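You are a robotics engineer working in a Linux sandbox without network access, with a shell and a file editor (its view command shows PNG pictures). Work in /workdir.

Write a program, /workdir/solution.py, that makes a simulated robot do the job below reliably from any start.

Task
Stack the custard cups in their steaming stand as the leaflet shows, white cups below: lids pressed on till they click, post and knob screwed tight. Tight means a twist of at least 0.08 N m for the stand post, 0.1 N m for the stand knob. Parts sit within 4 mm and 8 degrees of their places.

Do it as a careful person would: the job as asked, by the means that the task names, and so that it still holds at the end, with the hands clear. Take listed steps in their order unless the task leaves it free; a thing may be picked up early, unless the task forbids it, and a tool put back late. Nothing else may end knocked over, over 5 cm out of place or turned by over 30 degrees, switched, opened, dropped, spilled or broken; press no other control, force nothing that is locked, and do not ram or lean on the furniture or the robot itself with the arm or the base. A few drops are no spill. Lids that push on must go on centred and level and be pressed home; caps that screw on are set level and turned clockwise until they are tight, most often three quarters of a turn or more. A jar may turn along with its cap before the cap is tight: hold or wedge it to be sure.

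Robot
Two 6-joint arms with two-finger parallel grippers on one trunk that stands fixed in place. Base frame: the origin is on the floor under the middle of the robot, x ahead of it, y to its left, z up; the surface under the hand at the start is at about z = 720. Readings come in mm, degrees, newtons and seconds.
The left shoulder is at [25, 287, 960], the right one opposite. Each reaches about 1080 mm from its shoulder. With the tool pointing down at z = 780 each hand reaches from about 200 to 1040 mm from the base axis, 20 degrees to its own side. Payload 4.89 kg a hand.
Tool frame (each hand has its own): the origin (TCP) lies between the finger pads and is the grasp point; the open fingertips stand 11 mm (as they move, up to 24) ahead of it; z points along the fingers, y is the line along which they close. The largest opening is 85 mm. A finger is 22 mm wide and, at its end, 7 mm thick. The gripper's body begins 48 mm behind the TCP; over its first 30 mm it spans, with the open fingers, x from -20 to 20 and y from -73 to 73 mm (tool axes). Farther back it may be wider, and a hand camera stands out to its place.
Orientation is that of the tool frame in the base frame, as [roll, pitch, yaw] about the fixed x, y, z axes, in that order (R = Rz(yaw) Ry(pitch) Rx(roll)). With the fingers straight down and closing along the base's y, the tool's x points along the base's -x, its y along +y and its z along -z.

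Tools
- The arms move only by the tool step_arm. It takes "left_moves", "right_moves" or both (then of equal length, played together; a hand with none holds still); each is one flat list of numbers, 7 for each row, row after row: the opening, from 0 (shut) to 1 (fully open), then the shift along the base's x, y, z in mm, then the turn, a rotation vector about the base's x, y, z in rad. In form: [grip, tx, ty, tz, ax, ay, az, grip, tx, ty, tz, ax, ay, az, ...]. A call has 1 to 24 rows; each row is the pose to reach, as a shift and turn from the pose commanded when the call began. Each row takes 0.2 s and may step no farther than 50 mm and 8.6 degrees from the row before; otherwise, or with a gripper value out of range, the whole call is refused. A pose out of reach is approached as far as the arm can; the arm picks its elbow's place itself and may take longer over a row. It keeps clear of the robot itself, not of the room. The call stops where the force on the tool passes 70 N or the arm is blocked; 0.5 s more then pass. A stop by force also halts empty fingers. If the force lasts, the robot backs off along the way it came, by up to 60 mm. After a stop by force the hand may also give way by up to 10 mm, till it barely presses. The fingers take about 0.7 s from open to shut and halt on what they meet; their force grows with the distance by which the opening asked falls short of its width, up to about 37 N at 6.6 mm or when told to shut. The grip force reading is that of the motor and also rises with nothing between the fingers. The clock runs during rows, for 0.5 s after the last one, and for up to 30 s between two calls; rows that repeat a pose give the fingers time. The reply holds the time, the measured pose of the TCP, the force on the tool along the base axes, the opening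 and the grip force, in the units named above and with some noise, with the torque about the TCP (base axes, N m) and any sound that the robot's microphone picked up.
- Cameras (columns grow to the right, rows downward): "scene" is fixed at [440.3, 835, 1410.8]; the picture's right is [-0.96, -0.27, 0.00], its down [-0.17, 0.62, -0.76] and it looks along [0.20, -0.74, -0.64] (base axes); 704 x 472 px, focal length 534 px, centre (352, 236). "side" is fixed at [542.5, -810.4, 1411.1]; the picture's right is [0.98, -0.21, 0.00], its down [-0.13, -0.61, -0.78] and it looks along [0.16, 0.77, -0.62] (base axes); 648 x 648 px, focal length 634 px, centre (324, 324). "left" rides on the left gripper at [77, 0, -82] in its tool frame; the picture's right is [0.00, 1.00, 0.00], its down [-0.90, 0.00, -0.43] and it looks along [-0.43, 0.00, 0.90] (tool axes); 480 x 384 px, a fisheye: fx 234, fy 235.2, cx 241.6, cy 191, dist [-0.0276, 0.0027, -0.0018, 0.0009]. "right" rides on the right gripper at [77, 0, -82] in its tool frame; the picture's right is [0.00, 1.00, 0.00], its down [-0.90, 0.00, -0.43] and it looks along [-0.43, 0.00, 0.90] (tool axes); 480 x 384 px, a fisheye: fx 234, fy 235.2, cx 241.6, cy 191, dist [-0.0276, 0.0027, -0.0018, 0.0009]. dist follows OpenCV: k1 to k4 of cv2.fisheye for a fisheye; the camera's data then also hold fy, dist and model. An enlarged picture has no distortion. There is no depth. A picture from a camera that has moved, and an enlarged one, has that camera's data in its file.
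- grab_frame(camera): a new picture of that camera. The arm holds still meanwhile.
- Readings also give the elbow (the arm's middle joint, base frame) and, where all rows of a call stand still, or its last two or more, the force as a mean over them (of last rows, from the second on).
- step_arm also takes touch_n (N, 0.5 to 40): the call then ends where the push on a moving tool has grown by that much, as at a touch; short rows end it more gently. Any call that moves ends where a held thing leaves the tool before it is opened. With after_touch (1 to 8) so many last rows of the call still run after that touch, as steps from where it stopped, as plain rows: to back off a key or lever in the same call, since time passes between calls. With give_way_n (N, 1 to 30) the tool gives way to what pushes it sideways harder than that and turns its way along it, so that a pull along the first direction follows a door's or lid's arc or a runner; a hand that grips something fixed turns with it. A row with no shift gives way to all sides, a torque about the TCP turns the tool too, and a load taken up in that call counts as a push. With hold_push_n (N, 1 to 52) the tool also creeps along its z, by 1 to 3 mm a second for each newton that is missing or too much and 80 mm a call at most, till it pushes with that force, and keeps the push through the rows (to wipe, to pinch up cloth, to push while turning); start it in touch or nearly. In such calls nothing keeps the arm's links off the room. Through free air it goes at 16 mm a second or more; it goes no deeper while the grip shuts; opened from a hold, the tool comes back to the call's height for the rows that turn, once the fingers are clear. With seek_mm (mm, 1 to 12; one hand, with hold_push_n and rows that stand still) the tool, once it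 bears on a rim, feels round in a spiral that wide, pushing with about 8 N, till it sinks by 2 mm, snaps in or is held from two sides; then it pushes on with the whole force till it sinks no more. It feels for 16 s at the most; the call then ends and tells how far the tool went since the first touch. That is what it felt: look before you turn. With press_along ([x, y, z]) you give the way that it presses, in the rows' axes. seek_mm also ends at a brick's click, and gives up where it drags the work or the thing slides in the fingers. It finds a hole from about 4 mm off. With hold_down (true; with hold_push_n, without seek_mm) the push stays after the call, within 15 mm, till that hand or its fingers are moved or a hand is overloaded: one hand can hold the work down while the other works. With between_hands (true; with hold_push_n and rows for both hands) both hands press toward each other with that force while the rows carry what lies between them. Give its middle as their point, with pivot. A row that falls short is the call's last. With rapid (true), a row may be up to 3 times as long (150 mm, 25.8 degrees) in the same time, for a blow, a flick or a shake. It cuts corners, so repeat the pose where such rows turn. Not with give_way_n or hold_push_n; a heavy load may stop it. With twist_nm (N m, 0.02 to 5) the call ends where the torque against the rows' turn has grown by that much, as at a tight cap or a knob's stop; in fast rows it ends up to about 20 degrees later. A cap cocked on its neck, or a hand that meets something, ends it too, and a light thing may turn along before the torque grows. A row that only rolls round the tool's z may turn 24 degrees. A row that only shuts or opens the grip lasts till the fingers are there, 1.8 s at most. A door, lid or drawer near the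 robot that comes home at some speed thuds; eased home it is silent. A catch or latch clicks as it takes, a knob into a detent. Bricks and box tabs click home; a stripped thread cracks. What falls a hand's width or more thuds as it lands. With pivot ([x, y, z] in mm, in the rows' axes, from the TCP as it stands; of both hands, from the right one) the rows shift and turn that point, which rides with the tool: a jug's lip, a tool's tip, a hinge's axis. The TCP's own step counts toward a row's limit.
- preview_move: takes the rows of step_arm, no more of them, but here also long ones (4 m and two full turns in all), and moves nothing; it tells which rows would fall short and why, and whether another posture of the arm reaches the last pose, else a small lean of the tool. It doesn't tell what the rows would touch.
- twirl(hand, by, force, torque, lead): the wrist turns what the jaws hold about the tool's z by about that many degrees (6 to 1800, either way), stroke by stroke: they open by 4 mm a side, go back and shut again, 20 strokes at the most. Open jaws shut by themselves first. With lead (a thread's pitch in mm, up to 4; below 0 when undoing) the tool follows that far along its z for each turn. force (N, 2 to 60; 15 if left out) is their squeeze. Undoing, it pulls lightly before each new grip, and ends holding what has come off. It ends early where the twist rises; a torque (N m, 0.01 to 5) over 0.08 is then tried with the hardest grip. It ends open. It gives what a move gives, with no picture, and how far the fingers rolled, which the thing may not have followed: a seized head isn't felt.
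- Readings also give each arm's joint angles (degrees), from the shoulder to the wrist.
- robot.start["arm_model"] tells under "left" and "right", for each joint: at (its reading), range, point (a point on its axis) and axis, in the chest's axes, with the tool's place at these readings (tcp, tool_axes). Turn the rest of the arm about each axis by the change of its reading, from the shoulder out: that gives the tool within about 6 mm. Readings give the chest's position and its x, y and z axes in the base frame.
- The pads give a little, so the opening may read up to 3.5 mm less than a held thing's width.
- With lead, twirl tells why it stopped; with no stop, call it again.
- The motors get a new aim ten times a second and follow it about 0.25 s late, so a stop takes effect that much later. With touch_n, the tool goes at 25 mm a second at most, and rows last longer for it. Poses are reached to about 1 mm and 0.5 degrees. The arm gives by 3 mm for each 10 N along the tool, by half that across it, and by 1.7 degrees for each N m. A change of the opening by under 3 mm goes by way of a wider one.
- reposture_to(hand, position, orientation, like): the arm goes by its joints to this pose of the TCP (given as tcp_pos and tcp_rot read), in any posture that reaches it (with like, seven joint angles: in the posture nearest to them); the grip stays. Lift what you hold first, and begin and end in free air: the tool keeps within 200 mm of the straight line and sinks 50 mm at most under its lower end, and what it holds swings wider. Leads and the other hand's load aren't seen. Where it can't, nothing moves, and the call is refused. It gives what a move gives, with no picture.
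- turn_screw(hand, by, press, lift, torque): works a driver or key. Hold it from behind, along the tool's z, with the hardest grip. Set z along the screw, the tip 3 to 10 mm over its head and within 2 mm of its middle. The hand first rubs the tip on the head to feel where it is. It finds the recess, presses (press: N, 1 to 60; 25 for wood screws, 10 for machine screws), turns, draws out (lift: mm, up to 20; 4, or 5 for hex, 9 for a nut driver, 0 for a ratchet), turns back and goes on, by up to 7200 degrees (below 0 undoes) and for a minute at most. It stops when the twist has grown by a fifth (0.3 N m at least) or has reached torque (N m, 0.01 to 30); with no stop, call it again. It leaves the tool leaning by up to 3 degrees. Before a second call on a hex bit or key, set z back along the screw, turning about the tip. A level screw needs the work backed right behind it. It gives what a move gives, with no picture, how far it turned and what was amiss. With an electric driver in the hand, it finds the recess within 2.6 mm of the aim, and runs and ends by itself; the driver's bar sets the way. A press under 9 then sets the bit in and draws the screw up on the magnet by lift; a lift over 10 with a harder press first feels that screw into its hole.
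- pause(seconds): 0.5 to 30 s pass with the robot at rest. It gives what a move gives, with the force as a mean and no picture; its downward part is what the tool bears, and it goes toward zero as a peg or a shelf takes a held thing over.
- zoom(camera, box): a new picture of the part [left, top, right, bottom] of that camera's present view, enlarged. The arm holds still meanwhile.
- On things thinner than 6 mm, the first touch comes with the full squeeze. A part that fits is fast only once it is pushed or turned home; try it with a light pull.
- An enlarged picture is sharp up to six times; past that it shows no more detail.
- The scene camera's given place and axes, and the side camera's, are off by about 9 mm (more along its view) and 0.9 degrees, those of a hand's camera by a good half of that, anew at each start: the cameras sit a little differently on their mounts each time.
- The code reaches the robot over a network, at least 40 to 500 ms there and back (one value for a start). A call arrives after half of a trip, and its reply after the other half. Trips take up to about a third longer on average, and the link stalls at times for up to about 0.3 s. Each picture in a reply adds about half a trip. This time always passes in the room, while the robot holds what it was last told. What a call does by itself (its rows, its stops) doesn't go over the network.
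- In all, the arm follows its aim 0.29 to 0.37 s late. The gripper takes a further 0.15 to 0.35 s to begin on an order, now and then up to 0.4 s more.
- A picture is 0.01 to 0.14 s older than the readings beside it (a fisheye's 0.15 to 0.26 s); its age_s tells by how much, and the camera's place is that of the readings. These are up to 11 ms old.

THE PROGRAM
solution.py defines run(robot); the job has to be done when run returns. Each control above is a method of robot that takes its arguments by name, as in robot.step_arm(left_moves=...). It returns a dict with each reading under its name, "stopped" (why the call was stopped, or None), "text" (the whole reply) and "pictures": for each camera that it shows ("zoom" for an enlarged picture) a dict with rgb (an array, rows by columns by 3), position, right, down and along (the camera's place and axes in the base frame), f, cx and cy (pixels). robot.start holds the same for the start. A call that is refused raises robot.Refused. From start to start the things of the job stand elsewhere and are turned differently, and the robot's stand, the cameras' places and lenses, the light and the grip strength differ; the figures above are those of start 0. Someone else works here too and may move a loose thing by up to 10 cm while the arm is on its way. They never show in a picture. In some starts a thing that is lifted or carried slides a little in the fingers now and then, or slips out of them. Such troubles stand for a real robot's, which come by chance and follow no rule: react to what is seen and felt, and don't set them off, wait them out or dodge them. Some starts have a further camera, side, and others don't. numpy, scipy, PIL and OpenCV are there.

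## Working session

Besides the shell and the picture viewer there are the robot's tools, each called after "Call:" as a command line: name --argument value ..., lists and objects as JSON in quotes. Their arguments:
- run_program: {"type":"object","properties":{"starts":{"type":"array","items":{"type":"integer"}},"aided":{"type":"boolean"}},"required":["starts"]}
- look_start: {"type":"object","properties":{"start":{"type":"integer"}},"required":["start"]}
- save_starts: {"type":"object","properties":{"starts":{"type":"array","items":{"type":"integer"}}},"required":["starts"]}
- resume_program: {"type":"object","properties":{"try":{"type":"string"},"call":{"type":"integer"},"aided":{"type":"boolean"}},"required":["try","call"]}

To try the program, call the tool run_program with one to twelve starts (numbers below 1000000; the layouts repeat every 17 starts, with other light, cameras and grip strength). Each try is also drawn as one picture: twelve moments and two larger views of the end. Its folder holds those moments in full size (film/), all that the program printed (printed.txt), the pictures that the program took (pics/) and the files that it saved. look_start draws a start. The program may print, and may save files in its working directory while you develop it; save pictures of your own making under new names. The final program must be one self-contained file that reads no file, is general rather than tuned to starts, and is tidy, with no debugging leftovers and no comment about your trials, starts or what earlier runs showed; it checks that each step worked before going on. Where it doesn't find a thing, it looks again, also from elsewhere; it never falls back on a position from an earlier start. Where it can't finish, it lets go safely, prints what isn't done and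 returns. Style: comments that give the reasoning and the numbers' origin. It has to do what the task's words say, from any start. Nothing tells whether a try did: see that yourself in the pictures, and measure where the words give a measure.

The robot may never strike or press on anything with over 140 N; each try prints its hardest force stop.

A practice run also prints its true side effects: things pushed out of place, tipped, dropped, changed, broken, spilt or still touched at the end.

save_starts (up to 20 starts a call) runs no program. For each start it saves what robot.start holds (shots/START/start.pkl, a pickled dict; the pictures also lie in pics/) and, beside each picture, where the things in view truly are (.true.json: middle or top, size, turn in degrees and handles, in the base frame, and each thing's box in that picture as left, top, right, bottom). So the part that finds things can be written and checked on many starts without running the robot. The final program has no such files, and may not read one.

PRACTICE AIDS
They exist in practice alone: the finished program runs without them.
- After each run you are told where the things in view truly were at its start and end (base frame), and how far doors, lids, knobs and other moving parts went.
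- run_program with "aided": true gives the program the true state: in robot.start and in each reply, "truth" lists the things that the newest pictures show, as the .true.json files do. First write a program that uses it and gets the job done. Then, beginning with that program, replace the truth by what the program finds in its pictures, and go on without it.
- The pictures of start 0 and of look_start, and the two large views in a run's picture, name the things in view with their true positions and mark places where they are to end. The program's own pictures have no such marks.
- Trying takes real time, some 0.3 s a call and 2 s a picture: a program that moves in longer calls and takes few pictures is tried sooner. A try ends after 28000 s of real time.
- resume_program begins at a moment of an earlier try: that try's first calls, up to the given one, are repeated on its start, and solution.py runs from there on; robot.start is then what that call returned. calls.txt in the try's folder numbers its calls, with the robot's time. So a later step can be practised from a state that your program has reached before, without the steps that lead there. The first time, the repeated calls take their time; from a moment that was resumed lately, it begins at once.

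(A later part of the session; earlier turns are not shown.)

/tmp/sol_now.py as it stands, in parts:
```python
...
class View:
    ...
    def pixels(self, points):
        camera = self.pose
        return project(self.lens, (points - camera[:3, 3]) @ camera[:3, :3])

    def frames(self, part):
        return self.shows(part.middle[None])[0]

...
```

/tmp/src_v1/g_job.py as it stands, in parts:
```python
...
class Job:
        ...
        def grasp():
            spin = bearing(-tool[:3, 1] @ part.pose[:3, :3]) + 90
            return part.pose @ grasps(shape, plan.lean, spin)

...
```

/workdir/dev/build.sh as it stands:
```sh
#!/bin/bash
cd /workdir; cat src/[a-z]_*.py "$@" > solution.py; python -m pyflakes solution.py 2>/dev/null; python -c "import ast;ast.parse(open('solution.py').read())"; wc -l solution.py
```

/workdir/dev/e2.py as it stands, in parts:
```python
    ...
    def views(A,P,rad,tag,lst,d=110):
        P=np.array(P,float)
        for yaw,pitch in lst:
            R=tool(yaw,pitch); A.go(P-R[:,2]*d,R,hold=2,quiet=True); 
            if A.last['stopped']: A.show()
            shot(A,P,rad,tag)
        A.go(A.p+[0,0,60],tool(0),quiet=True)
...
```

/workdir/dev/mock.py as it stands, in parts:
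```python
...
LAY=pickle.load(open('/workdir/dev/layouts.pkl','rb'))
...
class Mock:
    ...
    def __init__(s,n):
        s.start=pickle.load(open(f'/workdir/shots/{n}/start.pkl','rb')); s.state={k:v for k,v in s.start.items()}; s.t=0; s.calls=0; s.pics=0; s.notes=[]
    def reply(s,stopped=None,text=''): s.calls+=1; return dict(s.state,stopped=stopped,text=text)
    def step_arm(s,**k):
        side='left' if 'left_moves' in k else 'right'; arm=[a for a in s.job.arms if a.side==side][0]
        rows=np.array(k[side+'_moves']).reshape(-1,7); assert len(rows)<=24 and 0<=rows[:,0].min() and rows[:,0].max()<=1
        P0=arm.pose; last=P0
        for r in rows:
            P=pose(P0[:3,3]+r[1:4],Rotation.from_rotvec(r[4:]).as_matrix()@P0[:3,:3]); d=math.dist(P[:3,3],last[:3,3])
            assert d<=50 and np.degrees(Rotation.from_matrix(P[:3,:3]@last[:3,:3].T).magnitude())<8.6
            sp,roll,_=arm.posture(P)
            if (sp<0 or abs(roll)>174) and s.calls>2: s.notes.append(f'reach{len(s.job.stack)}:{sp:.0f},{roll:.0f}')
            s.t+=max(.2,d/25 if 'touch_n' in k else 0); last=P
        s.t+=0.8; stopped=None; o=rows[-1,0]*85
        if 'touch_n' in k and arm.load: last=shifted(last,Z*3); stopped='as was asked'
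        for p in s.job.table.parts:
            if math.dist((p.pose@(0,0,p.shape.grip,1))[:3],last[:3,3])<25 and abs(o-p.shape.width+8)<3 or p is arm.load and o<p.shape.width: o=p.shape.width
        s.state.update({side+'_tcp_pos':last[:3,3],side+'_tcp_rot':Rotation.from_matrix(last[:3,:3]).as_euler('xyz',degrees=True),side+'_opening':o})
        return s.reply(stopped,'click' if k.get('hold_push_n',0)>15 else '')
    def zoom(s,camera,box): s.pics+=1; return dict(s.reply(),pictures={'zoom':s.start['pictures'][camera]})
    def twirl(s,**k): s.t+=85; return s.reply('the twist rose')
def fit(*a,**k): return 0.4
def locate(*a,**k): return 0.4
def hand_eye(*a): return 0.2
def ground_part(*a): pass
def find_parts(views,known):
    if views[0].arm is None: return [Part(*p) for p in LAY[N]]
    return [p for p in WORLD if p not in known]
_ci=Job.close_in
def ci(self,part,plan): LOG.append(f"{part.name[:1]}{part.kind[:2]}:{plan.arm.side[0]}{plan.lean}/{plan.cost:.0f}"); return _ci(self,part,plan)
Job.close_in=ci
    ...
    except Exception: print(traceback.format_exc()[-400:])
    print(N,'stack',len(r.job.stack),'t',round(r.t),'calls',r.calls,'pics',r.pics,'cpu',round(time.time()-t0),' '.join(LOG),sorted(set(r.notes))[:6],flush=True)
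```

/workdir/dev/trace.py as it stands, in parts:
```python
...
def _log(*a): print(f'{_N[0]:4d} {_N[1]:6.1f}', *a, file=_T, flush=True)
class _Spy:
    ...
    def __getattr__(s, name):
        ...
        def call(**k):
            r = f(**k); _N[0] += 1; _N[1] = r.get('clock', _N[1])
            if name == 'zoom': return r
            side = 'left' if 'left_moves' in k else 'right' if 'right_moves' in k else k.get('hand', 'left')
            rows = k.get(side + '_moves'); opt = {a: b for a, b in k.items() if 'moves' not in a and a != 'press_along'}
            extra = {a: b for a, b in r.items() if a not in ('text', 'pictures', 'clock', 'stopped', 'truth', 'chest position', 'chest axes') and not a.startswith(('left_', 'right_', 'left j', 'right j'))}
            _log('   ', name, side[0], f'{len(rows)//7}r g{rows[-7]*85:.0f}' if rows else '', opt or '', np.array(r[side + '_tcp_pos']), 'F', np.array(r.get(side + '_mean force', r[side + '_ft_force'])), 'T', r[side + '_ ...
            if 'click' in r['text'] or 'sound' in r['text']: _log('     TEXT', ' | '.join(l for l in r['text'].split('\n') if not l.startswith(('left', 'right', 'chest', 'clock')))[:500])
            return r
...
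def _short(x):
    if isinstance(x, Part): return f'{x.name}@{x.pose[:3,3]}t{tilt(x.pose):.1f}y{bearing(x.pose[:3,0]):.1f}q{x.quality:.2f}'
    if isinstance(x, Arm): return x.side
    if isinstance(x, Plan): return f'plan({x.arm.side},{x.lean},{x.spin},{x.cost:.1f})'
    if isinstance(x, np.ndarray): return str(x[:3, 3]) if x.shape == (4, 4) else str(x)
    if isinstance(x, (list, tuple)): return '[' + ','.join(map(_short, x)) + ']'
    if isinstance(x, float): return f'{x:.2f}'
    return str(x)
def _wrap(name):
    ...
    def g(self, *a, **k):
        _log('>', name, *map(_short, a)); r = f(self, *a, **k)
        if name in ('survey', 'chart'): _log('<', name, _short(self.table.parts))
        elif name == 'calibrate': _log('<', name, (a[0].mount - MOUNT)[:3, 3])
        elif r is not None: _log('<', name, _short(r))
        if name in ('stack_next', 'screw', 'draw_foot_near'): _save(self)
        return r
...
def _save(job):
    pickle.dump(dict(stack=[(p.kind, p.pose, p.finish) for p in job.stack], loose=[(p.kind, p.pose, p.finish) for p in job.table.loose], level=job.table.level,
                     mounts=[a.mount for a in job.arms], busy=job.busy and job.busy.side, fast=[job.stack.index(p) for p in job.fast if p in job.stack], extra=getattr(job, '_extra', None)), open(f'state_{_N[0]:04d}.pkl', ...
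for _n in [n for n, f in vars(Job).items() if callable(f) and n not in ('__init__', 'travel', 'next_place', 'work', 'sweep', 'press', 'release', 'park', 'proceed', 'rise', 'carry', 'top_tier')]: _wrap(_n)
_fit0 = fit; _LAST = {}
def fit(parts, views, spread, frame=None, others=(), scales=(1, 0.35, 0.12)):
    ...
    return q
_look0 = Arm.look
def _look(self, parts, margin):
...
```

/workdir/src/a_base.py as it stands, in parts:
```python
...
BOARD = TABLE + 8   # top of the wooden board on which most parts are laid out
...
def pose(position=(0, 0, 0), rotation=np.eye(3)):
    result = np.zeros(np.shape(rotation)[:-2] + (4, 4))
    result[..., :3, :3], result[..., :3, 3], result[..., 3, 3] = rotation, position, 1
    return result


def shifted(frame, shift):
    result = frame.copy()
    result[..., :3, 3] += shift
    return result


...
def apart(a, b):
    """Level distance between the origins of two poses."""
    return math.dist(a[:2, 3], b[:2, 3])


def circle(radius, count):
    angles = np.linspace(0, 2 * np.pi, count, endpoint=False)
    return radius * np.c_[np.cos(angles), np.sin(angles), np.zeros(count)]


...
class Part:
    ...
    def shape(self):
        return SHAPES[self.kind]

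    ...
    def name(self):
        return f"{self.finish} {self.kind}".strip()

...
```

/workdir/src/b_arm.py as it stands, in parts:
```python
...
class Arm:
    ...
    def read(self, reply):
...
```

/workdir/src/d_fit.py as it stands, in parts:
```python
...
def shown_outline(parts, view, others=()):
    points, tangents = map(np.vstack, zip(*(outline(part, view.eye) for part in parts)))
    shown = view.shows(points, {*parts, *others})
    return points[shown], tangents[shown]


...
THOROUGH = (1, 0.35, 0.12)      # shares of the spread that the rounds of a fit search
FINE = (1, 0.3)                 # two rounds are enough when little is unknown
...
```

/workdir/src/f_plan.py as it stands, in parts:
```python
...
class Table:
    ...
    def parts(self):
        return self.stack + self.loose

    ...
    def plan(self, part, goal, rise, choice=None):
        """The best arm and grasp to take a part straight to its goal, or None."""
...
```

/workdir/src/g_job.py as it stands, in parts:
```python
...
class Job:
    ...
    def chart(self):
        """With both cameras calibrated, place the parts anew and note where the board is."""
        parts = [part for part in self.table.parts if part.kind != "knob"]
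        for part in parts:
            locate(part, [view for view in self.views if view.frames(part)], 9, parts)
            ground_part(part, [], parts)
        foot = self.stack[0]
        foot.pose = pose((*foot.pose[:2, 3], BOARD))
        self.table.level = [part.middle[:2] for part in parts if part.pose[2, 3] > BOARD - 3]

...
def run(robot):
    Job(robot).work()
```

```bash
        if best.quality < MATCH:
            raise Setback(f"the {part.name} was not found")
        best.finish, goal = part.finish, self.next_place()[1]
        if best.name == ORDER[len(self.stack)] and in_place(best, goal, THREADS.get(best.kind, 0)):
            self.settle(best, goal)
            self.stack.append(best)
        else:
            self.table.loose.append(best)

    # ---- taking and setting down

    def close_in(self, plan):
        """Bring the open fingers round the part, looking twice on the way.

        Returns False if it lies so differently that the grasp has to be chosen anew.
        """
        arm, part, planned, others = plan.arm, plan.part, plan.tool, self.table.parts
        self.doubted = part

        def find(views, reach):
            """Place the part by the pictures; tells whether the planned grasp still suits."""
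            seen = seek(part, views, reach, others)
            if seen.quality < MATCH:
                raise Setback(f"the {part.name} is not where it was seen")
            part.pose = seen.pose
            ground_part(part, views[:len(views) // 2 * 2], others)
            plan.spin = bearing(-planned[:3, 1] @ part.pose[:3, :3]) + 90
            cost = self.table.costs(arm, plan.tool[None], part, plan.grasp, 30)[0]
            return (cost < np.inf and plan.tool[:3, 2] @ planned[:3, 2] > 0.96
                    and math.dist(plan.tool[:3, 3], planned[:3, 3]) < 10)

        # Come straight down, as far as that is possible between the fingers.
        up = unit(Z - planned[:3, 1] * planned[2, 1])
        clear = apply(part.pose, part.hull())[:, 2].max() - planned[2, 3] + 36
        self.travel(arm, arm.drawn_in(shifted(planned, up * (clear + 50))),
                    opening=plan.grasp.width + SLACK)
        views = [arm.look([part], 18)]
        if not find(views, 20):
            return False
        arm.go(shifted(plan.tool, up * clear))
        views.append(arm.look([part], 8))
        if locate(Part(part.kind, part.pose), views[1:], 3, set(others) - {part}) < MATCH:
            raise Setback(f"the {part.name} is not where it was seen")
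        if not find(views, 4):
            return False
        if arm.move(shifted(plan.tool, up * (clear - 10)), plan.tool, touch_n=TOUCH):
            raise Setback(f"the fingers met something on their way round the {part.name}")
        return True

    def grip(self, plan):
        """Shut the fingers on the part, and check by their opening that they have it."""
        arm, part, grasp = plan.arm, plan.part, plan.grasp
        arm.go(opening=grasp.width - 8, rest=3)
        if not -4 < arm.opening - grasp.width < 2:
            raise Setback(f"the fingers did not close on the {part.name}")
        hold = inverse(arm.pose) @ part.pose
        hold[1, 3] -= (hold @ (0, 0, grasp.height, 1))[1]   # they have centred it
        arm.load, arm.grasp, arm.hold = part, grasp, hold

    def sight_load(self, arm):
        """Measure how the part sits in the fingers, where it may have slid or swung."""
        part, views = arm.load, [arm.look([arm.load], 10)]
        if part.kind in TWISTS:     # the fingers may have rolled it onto one of its flats
            seen = Part(part.kind, part.pose)
            locate(seen, views, 3, scales=FINE)
            twist = bearing(seen.pose[:3, 0] @ part.pose[:3, :3])
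            part.pose = part.pose @ pose(rotation=turn(Z, twist))
        axis, across = part.pose[:3, 2], arm.pose[:3, 1]
        frame = pose(part.pose[:3, 3] + axis * arm.grasp.height,
                     np.c_[np.cross(across, axis), unit(across - axis * (across @ axis)), axis])
        if fit([part], views, (5, 0.7, 5, 1.5, 10, 3 * (part.kind in TWISTS)), frame) < MATCH:
            raise Setback(f"the {part.name} is not in the fingers as it was")
        arm.hold = inverse(arm.pose) @ part.pose

    def over(self, arm, goal, height):
        """The tool pose that has the load this high above the goal."""
        return shifted(goal, Z * height) @ inverse(arm.hold)

    def lower(self, arm, goal):
        """Lower the load until it bears on something; returns how far above the goal it is then."""
        for _ in range(5):      # rubbing along the post may count as a touch too
            before = arm.load.pose[2, 3] - goal[2, 3]
            stopped = arm.move(self.over(arm, goal, -4), touch_n=TOUCH)
            if stopped and "as was asked" not in stopped:
                raise Setback(f"the {arm.side} arm was stopped: {stopped}")
            above = arm.load.pose[2, 3] - goal[2, 3]
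            if above < 2 or before - above < 1.5:
                break
        return above

    def press(self, arm, force, **options):
        arm.move(rest=5, hold_push_n=force, press_along=[0, 0, -1], **options)

    def release(self, arm, rise):
        arm.load = None
        arm.go(opening=arm.grasp.width + SLACK, rest=2)
        self.rise(arm, rise)

    def set_down(self, arm, goals):
        """Put the load on the first of these free places that the hand can get to.

        The touch tells when it is down, however it sits in the fingers.
        """
        for goal in goals:
            spin = self.table.landing(arm, goal, 40)
            if spin is not None:
                self.travel(arm, arm.drawn_in(self.over(arm, goal @ spin, 60)))
                arm.move(self.over(arm, goal @ spin, -12), touch_n=TOUCH)
                return self.release(arm, 50)
        raise Setback(f"the {arm.load.name} cannot be set down as it is held")

    def take(self, candidates, goal, rise):
        """Pick up the handiest of the candidates for this goal, by way of free spots if need be."""
        for _ in range(10):
            plans = [self.table.plan(part, goal, rise) for part in candidates]
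            stop, plan = None, min(filter(None, plans), key=lambda plan: plan.cost, default=None)
            if plan is None:
                self.doubted = candidates[0]
                stop, plan = self.table.relay(candidates[0], goal, rise)
            if self.close_in(plan):
                self.grip(plan)
                plan.arm.go(shifted(plan.arm.aim, Z * 30), stride=15)
                if stop is None:
                    return plan.arm
                self.set_down(plan.arm, [stop])
        raise Setback(f"the {candidates[0].name} could not be picked up")

    # ---- the steps of the leaflet

    def next_place(self):
        """The part that carries the next one, the place for that, and from how high it is guided.

        The heights are those at which the parts sit when they are home.
        """
        kind = ORDER[len(self.stack)].split()[-1]
        foot, post, tier = self.stack[0], self.stack[:2][-1], self.top_tier()
        if kind == "post":
            return foot, foot.pose @ pose(Z * 16.1), 12
        if kind == "cup":
            return tier[0], tier[0].pose @ pose(SEATS[3 - len(tier)] + Z * PLATE), 9
        if kind == "lid":
            return tier[-3], tier[-3].pose @ pose(Z * 34), 8
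        if kind == "knob":
            return post, post.pose @ pose(Z * 130), 13
        if tier:    # a tier or the cover rests on the tube of the tier below
            height, facing = tier[0].pose[2, 3] + tier[0].shape.height, bearing(tier[0].pose[:3, 0])
        else:       # one ring faces the robot; that keeps the others from being behind the post
            aside = bearing(foot.middle - self.table.nearest_arm(foot).base)
            height, facing = post.pose[2, 3], 180 + aside / 3
        goal = pose((*post.pose[:2, 3], height), turn(Z, facing))
        return post, goal, post.pose[2, 3] + post.shape.height - height

    def draw_foot_near(self):
        """Slide the foot toward the nearer arm if that can hardly reach over it upright."""
        foot, arm = self.stack[0], self.table.nearest_arm(self.stack[0])

        def spare(shift):       # with the fingers round the knob
            return arm.posture(pointing((*(foot.middle + shift)[:2], BOARD + 185)))[0]

        # At most 40 mm, so that it stays within the 5 cm that the task allows.
        shifts = np.vstack([circle(radius, 24) for radius in range(5, 41, 5)])
        rim = foot.pose[:3, 3] + circle(foot.shape.radius, 60)
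        shifts = shifts[self.table.gaps(rim + shifts[:, None], foot) > 4]
        if spare(0) > 25 or not len(shifts):
            return
        shift = max(shifts, key=lambda shift: min(spare(shift), 35) - np.linalg.norm(shift) / 20)
        for _ in range(3):
            plan = self.table.plan(foot, shifted(foot.pose, shift), 30)
            if plan and self.close_in(plan):
                self.grip(plan)
                plan.arm.go(shifted(plan.arm.aim, shift), stride=6)
                self.release(plan.arm, 60)
                foot.pose = pose((*foot.pose[:2, 3], BOARD))
                return

    def seat(self, arm, goal, guided):
        """Lower the load onto its place and press it home; tells whether it went."""
        part, arm.clicked = arm.load, False
        arm.go(self.over(arm, goal, guided + 5))
        above = self.lower(arm, goal)
        if part.kind == "lid":
            self.press(arm, 12)     # much more would slide the fingers down its smooth side
            if arm.clicked:
                self.fast.add(part)
            return arm.clicked or part.pose[2, 3] - goal[2, 3] < 3
        if part.kind in THREADS:    # it sinks to where the threads meet
            engaged = goal[2, 3] + THREADS[part.kind] + 3
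            self.press(arm, 8)
            if part.pose[2, 3] > engaged:
                self.press(arm, 8, seek_mm=3)
            return part.pose[2, 3] < engaged
        if above > 3 and part.kind != "cup":    # it has caught on the post's end
            self.press(arm, 8, seek_mm=3)
            goal = pose((*part.pose[:2, 3], goal[2, 3]), goal[:3, :3])
            above = self.lower(arm, goal)
        if above < 3 and part.kind == "tier":   # it may have turned in the fingers on the way
            self.sight_load(arm)
            if abs(bearing(part.pose[:3, 0] @ goal[:3, :3])) > 2.5:
                arm.go(self.over(arm, goal, 2))
                above = self.lower(arm, goal)
        return above < 3

    def settle(self, part, goal):
        """Take a part that was seen in its place as level there; a cup has play in its ring."""
        spot = (part.pose if part.kind == "cup" else goal)[:2, 3]
        twist = bearing(part.pose[:3, 0]) if part.kind in TWISTS else 0
        part.pose = pose((*spot, goal[2, 3]), turn(Z, twist))

    def check(self, arm, part, goal, proud):
        """See that the part, now let go, sits in its place or at most `proud` above it."""
        seen = Part(part.kind, shifted(goal, Z * proud))
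        locate(seen, [arm.look([seen], 10)], 5, set(self.stack) - {part})
        if not in_place(seen, goal, proud):
            raise Setback(f"the {part.name} does not sit in its place")
        part.pose = seen.pose
        self.settle(part, goal)

    def stack_next(self):
        name, foot = ORDER[len(self.stack)], self.stack[0]
        candidates = [part for part in self.table.loose if part.name == name]
        if not candidates:
            finish, _, kind = name.rpartition(" ")
            return self.hunt(Part(kind, foot.pose, finish))
        support, goal, guided = self.next_place()
        rise = guided + 25
        # One that has fallen onto the stand is in the way of the others.
        arm = self.take([part for part in candidates if overlap(part, foot)] or candidates,
                        goal, rise)
        part = arm.load
        for _ in range(3):
            spin = self.table.landing(arm, goal, rise)
            if spin is None:
                raise Setback(f"the {name} cannot be put in its place as it is held")
            hover = arm.drawn_in(self.over(arm, goal @ spin, guided + 35))
            self.travel(arm, self.table.lookout(arm, hover, self.stack))
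            self.sight_stand(arm, support)
            if not np.allclose(arm.pose, hover, atol=5):
                self.travel(arm, hover)
            self.sight_load(arm)
            goal = self.next_place()[1]
            if self.seat(arm, goal @ spin, guided):
                break
            arm.go(shifted(arm.aim, Z * (goal[2, 3] + rise - part.pose[2, 3])), stride=15)
        else:
            raise Setback(f"the {name} would not go into its place")
        self.release(arm, guided + 55)
        self.check(arm, part, goal, THREADS.get(part.kind, 0))
        self.table.loose.remove(part)
        self.stack.append(part)

    def press_lid(self, lid):
        """Press with the shut fingers on a lid that was not heard to click."""
        plan = self.table.plan(lid, lid.pose, 30, grasps(0, lid.shape.height, 0, (0, 10, 20)))
        if plan is None:
            raise Setback(f"no arm can press on the {lid.name}")
        arm, self.doubted = plan.arm, lid
        self.travel(arm, arm.drawn_in(shifted(plan.tool, Z * 30)), opening=0)
        if not arm.move(shifted(plan.tool, Z * 12), shifted(plan.tool, Z * -4), touch_n=TOUCH):
            raise Setback(f"the {lid.name} is not on its cup")
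        self.press(arm, 25)     # silence now means that it had clicked already
        self.rise(arm, 60, opening=WIDEST * 0.8)
        self.check(arm, lid, lid.pose, 0)
        self.fast.add(lid)

    def screw(self, part):
        """Turn the post or the knob clockwise until the wrist feels it tight."""
        arm, grasp, self.doubted = self.table.nearest_arm(part), part.shape.grasps[0], part
        tools = holds(part, grasp)
        hold = shifted(tools[abs(arm.posture(part.pose @ tools)[1]).argmin()],
                       Z * THREADS[part.kind] / 2)
        self.travel(arm, arm.drawn_in(shifted(part.pose @ hold, Z * 75)),
                    opening=grasp.width + SLACK)
        self.sight_stand(arm, part)
        tool = part.pose @ hold
        arm.go(shifted(tool, Z * (part.shape.height - grasp.height + grasp.bite + 8)))
        if arm.move(tool, touch_n=TOUCH):
            raise Setback(f"the fingers met something on their way round the {part.name}")
        for _ in range(5):      # one call makes two or three turns
            stopped = arm.read(self.robot.twirl(hand=arm.side, by=1800, force=20,
                                                torque=TORQUES[part.kind], lead=PITCH))
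            if stopped:
                break
        arm.go(opening=grasp.width + SLACK)
        self.rise(arm, 70)
        if "twist" not in str(stopped):
            raise Setback(f"the {part.name} did not come tight")
        self.check(arm, part, part.pose, 0)
        self.fast.add(part)

    # ---- the whole

    def free_hand(self):
        """After a setback: put down what the hand holds, and get it out from among the parts."""
        arm = self.busy
        if arm is None:
            return
        self.table.mishaps.append(arm.pose)
        if arm.load is None:
            arm.go(opening=arm.opening + 10, rest=2)
            self.rise(arm, 50)
        elif arm.load.kind == "foot":
            self.release(arm, 50)
        else:
            part = arm.load
            self.rise(arm, 30, stride=15)
            self.set_down(arm, (resting(part.kind, spot, rotation).pose for rotation, spot in
                                product((np.eye(3), part.pose[:3, :3]), self.table.free_spots(part))))

    def recover(self):
        """Find out how things stand after a setback."""
        self.free_hand()
        part, self.doubted = self.doubted, None
        if not self.ready or part is None:
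            return
        if part.kind == "foot":
            return self.find_stand()
        (self.stack if part in self.stack else self.table.loose).remove(part)
        self.hunt(part)

    def prepare(self):
        for arm in self.arms:
            self.park(arm)
        self.survey()
        for arm in sorted(self.arms, key=lambda arm: arm is not self.busy):
            if not arm.calibrated:
                self.calibrate(arm)
        self.chart()
        self.draw_foot_near()
        self.ready = True

    def undone(self):
        """The steps that remain, in their order."""
        verbs = {"post": "screw tight", "knob": "screw tight", "lid": "press home"}
        return ([f"{verbs[part.kind]} the {part.name}" for part in self.stack
                 if part.kind in verbs and part not in self.fast]
                + [f"stack the {name}" for name in ORDER[max(len(self.stack), 1):]])

    def proceed(self):
        if not self.ready:
            self.prepare()
        while self.undone():
            top, self.doubted = self.stack[-1], None
            if top.kind in THREADS and top not in self.fast:
                self.screw(top)
            elif top.kind == "lid" and top not in self.fast:
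                self.press_lid(top)
            else:
                self.stack_next()

    def work(self):
        troubles, setbacks = (Setback, self.robot.Refused), []
        while self.undone() and setbacks.count(len(self.stack)) < PATIENCE:
            try:
                if setbacks:
                    self.recover()
                self.proceed()
            except troubles as setback:
                setbacks.append(len(self.stack))
                print(f"Setback with {len(self.stack)} parts stacked: {setback}")
        if self.undone():
            print("Not done:", ", ".join(self.undone()))
            with suppress(*troubles):
                self.free_hand()
        if self.busy:
            with suppress(*troubles):
                self.park(self.busy)


def run(robot):
    Job(robot).work()
E
python - <<'E'
def sub(path, pairs):
    s=open(path).read()
    for a,b in pairs:
        assert s.count(a)==1,(path,a,s.count(a))
        s=s.replace(a,b)
    open(path,'w').write(s)
sub('src/a_base.py',[('import math\n','import math\nfrom contextlib import suppress\n')])
sub('src/e_find.py',[('def find_parts(views, known):','def find_parts(views, known, kinds):'),
('"""The parts of the kit that wide','"""The parts of these kinds that wide'),
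('    for kind in KIT:\n','    for kind in kinds:\n')])
E
sed -i 's/find_parts(V,\[\])/find_parts(V,[],KIT)/' dev/t_sets.py; dev/build.sh
```

```text
1700 solution.py
```

```bash
cd /workdir; python - <<'E'
def sub(path, pairs):
    s=open(path).read()
    for a,b in pairs:
        assert s.count(a)==1,(path,a,s.count(a))
        s=s.replace(a,b)
    open(path,'w').write(s)
sub('src/g_job.py',[('views[:len(views) // 2 * 2]','views'),
('''            locate(part, [view for view in self.views if view.frames(part)], 9, parts)
            ground_part(part, [], parts)
''','''            views = [view for view in self.views if view.frames(part)]
            locate(part, views, 9, parts)
            ground_part(part, views, parts)
''')])
s=open('dev/trace.py').read()
s=s.replace("plan({x.arm.side},{x.lean},{x.spin},{x.cost:.1f})","plan({x.arm.side},{_short(x.part)},{x.grasp.lean},{x.spin:.0f},{x.cost:.1f})")
s=s.replace("'rise', 'carry', 'top_tier')","'rise', 'over', 'top_tier', 'undone', 'leads', 'overview', 'settle')")
s=s.replace("if name in ('stack_next', 'screw', 'draw_foot_near'): _save(self)","if name in ('stack_next', 'screw', 'prepare', 'press_lid'): _save(self)")
s=s.replace("level=job.table.level,","level=job.table.level, behind=job.table.behind,")
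s=s.replace("if a not in ('text',","if not a.startswith('stopped') and a not in ('text',")
a=s.index("_fit0 = fit"); b=s.index("_look0 =")
s=s[:a]+'''_fit0 = fit; _Q = [0]
def _draw(v, parts, others):
    im = v.lens['rgb'][:, :, ::-1].copy()
    for u in v.pixels(shown_outline(parts, v, others)[0]): cv2.circle(im, (int(u[0] * 16), int(u[1] * 16)), 14, (255, 0, 255), -1, cv2.LINE_AA, 4)
    cv2.imwrite(f'v{v.n:04d}.jpg', im)
def fit(parts, views, spread, frame=None, others=(), scales=THOROUGH):
    before = parts[0].pose; q = _fit0(parts, views, spread, frame, others, scales)
    v = views[-1] if views else None
    if v is not None and getattr(v, 'n', None) and not _Q[0] and (scales != FINE or max(spread) < 4):
        _log('      fit', len(parts), len(views), _short(parts[0]), 'd', parts[0].pose[:3, 3] - before[:3, 3]); _draw(v, parts, others)
    return q
_seek0 = seek
def seek(part, views, reach, others):
    _Q[0] = 1; r = _seek0(part, views, reach, others); _Q[0] = 0
    _log('      seek', len(views), reach, _short(r), 'd', r.middle - part.middle); _draw(views[-1], [r], [o for o in others if o is not part])
    return r
'''+s[b:]
s=s.replace("def run(robot):","def print(*a, _p=print, **k):\n    if 'file' in k: return _p(*a, **k)\n    _log('!!', *a); _p(_N[0], str(' '.join(map(str, a)))[:170])\ndef run(robot):")
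open('dev/trace.py','w').write(s)

s=open('dev/mock.py').read()
s=s.replace("def reply(s,stopped=None,text=''): s.calls+=1; return dict(s.state,stopped=stopped,text=text)","def reply(s,stopped=None,text=''): s.calls+=1; return dict(s.state,stopped=stopped,text=text,heard=text)")
s=s.replace("""        for p in s.job.table.parts:
            if math.dist((p.pose@(0,0,p.shape.grip,1))[:3],last[:3,3])<25 and abs(o-p.shape.width+8)<3 or p is arm.load and o<p.shape.width: o=p.shape.width
""","""        for p in s.job.table.parts:
          for g in p.shape.grasps:
            if math.dist((p.pose@(0,0,g.height,1))[:3],last[:3,3])<30 and abs(o-g.width+8)<.3: o=g.width
        if arm.load: o=arm.grasp.width; s.high=max(s.high,(last@arm.hold)[2,3]-BOARD if apart(last,s.job.stack[0].pose)>250 and len(s.job.stack)>0 else 0)
""").replace("s.notes=[]","s.notes=[]; s.high=0").replace("'click' if k.get('hold_push_n',0)>15","'snap' if k.get('hold_push_n',0)>11")
s=s.replace("if 'touch_n' in k and arm.load: last=shifted(last,Z*3); stopped='as was asked'","if 'touch_n' in k and arm.load: last=shifted(last,Z*(4 if apart(last,s.job.stack[0].pose)<100 else 12)); stopped='as was asked'")
s=s.replace("def locate(*a,**k): return 0.4","def locate(p,*a,**k): p.quality=0.4; return 0.4\ndef seek(p,*a): return Part(p.kind,p.pose,'',0.4)")
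s=s.replace("def find_parts(views,known):\n    if views[0].arm is None: return [Part(*p) for p in LAY[N]]","def find_parts(views,known,kinds):\n    if views[0].arm is None: return [Part(*p) for p in LAY[N] if p[0] in kinds]")
s=s.replace("def ci(self,part,plan): LOG.append(f\"{part.name[:1]}{part.kind[:2]}:{plan.arm.side[0]}{plan.lean}/{plan.cost:.0f}\"); return _ci(self,part,plan)","def ci(self,plan): part=plan.part; LOG.append(f\"{part.kind[:2]}:{plan.arm.side[0]}{plan.grasp.lean}/{plan.cost:.0f}\"); return _ci(self,plan)")
s=s.replace("'pics',r.pics,","'high',round(r.high),")
open('dev/mock.py','w').write(s)
E
python -c "
import pickle;L=pickle.load(open('dev/layouts.pkl','rb'));print(sorted(L))"; (python dev/mock.py 0 1 2 3 4 5 6 7 8 > /tmp/m1.txt 2>&1 & python dev/mock.py 9 10 11 12 13 14 15 16 > /tmp/m2.txt 2>&1; wait); cat /tmp/m1.txt /tmp/m2.txt | cut -c1-330
```

```text
[0, 1, 2, 3, 4, 5, 6, 7, 9, 10, 12, 13, 14, 16]
0 stack 18 t 813 calls 373 high 87 cpu 57 po:r10/2 ti:l35/7 cu:l-5/1 cu:r10/3 cu:r10/2 li:l0/0 li:l0/1 li:r0/1 ti:r15/3 cu:l0/0 cu:r5/3 cu:r0/2 li:l0/0 li:l5/1 li:r0/0 co:l0/2 kn:r90/3 kn:l45/9 []
1 stack 18 t 742 calls 345 high 62 cpu 56 po:r20/4 ti:r35/7 cu:l-5/1 cu:l-5/2 cu:l10/2 li:l0/0 li:l0/1 li:l0/1 ti:l0/0 cu:l0/0 cu:l0/0 cu:l0/0 li:l0/0 li:l0/0 li:r10/2 co:l0/2 kn:r20/4 []
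Setback with 1 parts stacked: the fingers did not close on the pierced foot
Setback with 1 parts stacked: the fingers did not close on the pierced foot
Setback with 1 parts stacked: the fingers did not close on the pierced foot
Setback with 1 parts stacked: the fingers did not close on the pierced foot
Setback with 1 parts stacked: the fingers did not close on the pierced foot
Not done: stack the post, stack the tier, stack the white cup, stack the white cup, stack the white cup, stack the yellow lid, stack the yellow lid, stack the yellow lid, stack the tier, stack the brown cup, stack the brown cup, stack the brown cup, stack the teal lid, stack the teal lid, stack the teal lid, stack the cover, sta
2 stack 1 t 273 calls 138 high 0 cpu 9 fo:l10/2 fo:l10/2 fo:l10/2 fo:l10/3 fo:l10/3 []
3 stack 18 t 750 calls 349 high 75 cpu 47 po:r20/5 ti:l35/7 cu:l-5/2 cu:l0/6 cu:l10/2 li:l0/1 li:l5/3 li:l10/2 ti:l15/4 cu:l5/1 cu:r30/6 cu:r10/3 li:l5/1 li:l10/2 li:r15/3 co:l0/2 kn:r30/10 []
Setback with 1 parts stacked: the fingers did not close on the pierced foot
Setback with 1 parts stacked: the fingers did not close on the pierced foot
Setback with 1 parts stacked: the fingers did not close on the pierced foot
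Setback with 1 parts stacked: the fingers did not close on the pierced foot
Setback with 1 parts stacked: the fingers did not close on the pierced foot
Not done: stack the post, stack the tier, stack the white cup, stack the white cup, stack the white cup, stack the yellow lid, stack the yellow lid, stack the yellow lid, stack the tier, stack the brown cup, stack the brown cup, stack the brown cup, stack the teal lid, stack the teal lid, stack the teal lid, stack the cover, sta
4 stack 1 t 281 calls 140 high 0 cpu 8 fo:l10/2 fo:l10/2 fo:l10/2 fo:l10/3 fo:l10/4 []
5 stack 18 t 713 calls 337 high 63 cpu 47 po:r30/6 ti:l35/7 cu:l-5/2 cu:l-5/4 cu:l10/2 li:l0/1 li:l0/2 li:l0/1 ti:l15/4 cu:l0/1 cu:r30/8 cu:r20/4 li:l0/1 li:l5/2 li:l0/0 co:l0/2 kn:l10/3 []
6 stack 18 t 773 calls 353 high 62 cpu 58 po:l0/0 ti:l-35/7 cu:l-5/1 cu:l-5/1 cu:l10/2 li:r0/0 li:l0/1 li:l15/5 ti:r0/0 cu:r0/0 cu:l0/0 cu:l0/0 li:r0/0 li:l0/0 li:l0/1 co:l0/2 kn:r0/0 []
Setback with 1 parts stacked: the fingers did not close on the pierced foot
Setback with 1 parts stacked: the fingers did not close on the pierced foot
Setback with 1 parts stacked: the fingers did not close on the pierced foot
Setback with 1 parts stacked: the fingers did not close on the pierced foot
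Setback with 1 parts stacked: the fingers did not close on the pierced foot
Not done: stack the post, stack the tier, stack the white cup, stack the white cup, stack the white cup, stack the yellow lid, stack the yellow lid, stack the yellow lid, stack the tier, stack the brown cup, stack the brown cup, stack the brown cup, stack the teal lid, stack the teal lid, stack the teal lid, stack the cover, sta
7 stack 1 t 278 calls 139 high 0 cpu 8 fo:l10/2 fo:l10/2 fo:l10/2 fo:l10/4 fo:l10/5 []
Setback with 1 parts stacked: the fingers did not close on the pierced foot
Setback with 1 parts stacked: the fingers did not close on the pierced foot
Setback with 1 parts stacked: the fingers did not close on the pierced foot
Setback with 1 parts stacked: the fingers did not close on the pierced foot
Setback with 1 parts stacked: the fingers did not close on the pierced foot
Not done: stack the post, stack the tier, stack the white cup, stack the white cup, stack the white cup, stack the yellow lid, stack the yellow lid, stack the yellow lid, stack the tier, stack the brown cup, stack the brown cup, stack the brown cup, stack the teal lid, stack the teal lid, stack the teal lid, stack the cover, sta
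9 stack 1 t 280 calls 139 high 0 cpu 7 fo:l0/1 fo:l0/2 fo:l0/2 fo:l0/3 fo:l0/3 []
Setback with 1 parts stacked: the fingers did not close on the pierced foot
Setback with 1 parts stacked: the fingers did not close on the pierced foot
Setback with 1 parts stacked: the fingers did not close on the pierced foot
Setback with 1 parts stacked: the fingers did not close on the pierced foot
Setback with 1 parts stacked: the fingers did not close on the pierced foot
Not done: stack the post, stack the tier, stack the white cup, stack the white cup, stack the white cup, stack the yellow lid, stack the yellow lid, stack the yellow lid, stack the tier, stack the brown cup, stack the brown cup, stack the brown cup, stack the teal lid, stack the teal lid, stack the teal lid, stack the cover, sta
10 stack 1 t 282 calls 140 high 0 cpu 6 fo:l0/1 fo:l0/2 fo:l0/2 fo:l0/3 fo:l0/3 []
12 stack 18 t 739 calls 343 high 76 cpu 48 po:r40/8 ti:l35/7 cu:l-5/2 cu:l-5/3 cu:l10/2 li:l0/0 li:l0/2 li:l10/2 ti:l15/3 cu:l0/0 cu:l5/1 cu:l10/3 li:l0/0 li:l5/1 li:r20/6 co:l0/2 kn:r45/10 []
13 stack 18 t 786 calls 360 high 69 cpu 55 po:r10/2 ti:l35/7 cu:l-5/2 cu:r10/3 cu:r10/2 li:l0/0 li:r0/1 li:r0/1 ti:r15/3 cu:l0/0 cu:r5/2 cu:r0/1 li:l0/0 li:l5/1 li:r0/1 co:l0/2 kn:r10/2 []
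14 stack 18 t 822 calls 375 high 79 cpu 57 po:r10/2 ti:l35/7 cu:l-5/1 cu:l-5/3 cu:r10/2 li:l0/0 li:l0/2 li:r0/2 ti:l15/3 cu:l0/0 cu:l0/0 cu:r5/2 li:l0/0 li:r10/3 li:r5/2 co:l0/2 kn:r135/11 kn:l45/9 []
16 stack 18 t 747 calls 346 high 66 cpu 56 po:r20/4 ti:l35/7 cu:l-5/1 cu:l-5/1 cu:r10/2 li:l0/0 li:l0/0 li:l0/1 ti:l0/0 cu:l0/0 cu:l0/0 cu:r10/2 li:l0/0 li:l0/2 li:r5/2 co:l0/2 kn:l0/0 []
```

```bash
cd /workdir; sed -i 's/abs(o-g.width+8)<.3/abs(o-max(0,g.width-8))<.3/' dev/mock.py; (python dev/mock.py 2 4 7 > /tmp/m1.txt 2>&1 & python dev/mock.py 9 10 > /tmp/m2.txt 2>&1; wait); cat /tmp/m1.txt /tmp/m2.txt | cut -c1-300; dev/build.sh dev/trace.py
```

```text
2 stack 18 t 818 calls 374 high 92 cpu 41 fo:l10/2 po:r10/3 ti:l35/7 cu:l-5/3 cu:r10/3 cu:l10/2 li:l0/0 li:l5/2 li:r5/1 ti:r15/3 cu:l0/1 cu:l5/1 cu:r45/15 li:l0/1 li:l10/3 li:r5/1 co:l0/2 kn:r10/4 []
4 stack 18 t 765 calls 358 high 62 cpu 42 fo:l10/2 po:r30/6 ti:l35/7 cu:l-5/3 cu:l0/6 cu:l10/2 li:l0/1 li:l5/3 li:l0/1 ti:l30/6 cu:l5/2 cu:l10/2 cu:r30/6 li:l5/1 li:l10/2 li:r20/5 co:l0/2 kn:l10/2 []
7 stack 18 t 762 calls 357 high 62 cpu 40 fo:l10/2 po:r40/9 ti:l35/7 cu:l-5/4 cu:l5/9 cu:l10/2 li:l0/3 li:l5/4 li:l0/1 ti:l30/7 cu:l5/2 cu:r45/13 cu:r30/6 li:l10/2 li:l10/3 li:l15/3 co:l10/4 kn:r45/9 []
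9 stack 18 t 752 calls 353 high 62 cpu 37 fo:l0/1 po:r40/11 ti:l35/7 cu:l-5/2 cu:l-5/5 cu:l10/2 li:l0/1 li:l0/2 li:l0/1 ti:l30/6 cu:l5/1 cu:l5/1 cu:r30/7 li:l5/1 li:l5/1 li:l0/1 co:l0/2 kn:l20/4 []
10 stack 18 t 821 calls 379 high 76 cpu 44 fo:l0/1 po:r40/9 ti:l35/7 cu:l-5/3 cu:l-5/4 cu:l10/2 li:l0/1 li:l0/2 li:l0/2 ti:l30/6 cu:l5/1 cu:l5/1 cu:r30/7 li:l5/1 li:l5/2 li:r0/0 li:l0/0 co:l0/2 kn:r45/10 []
1780 solution.py
```

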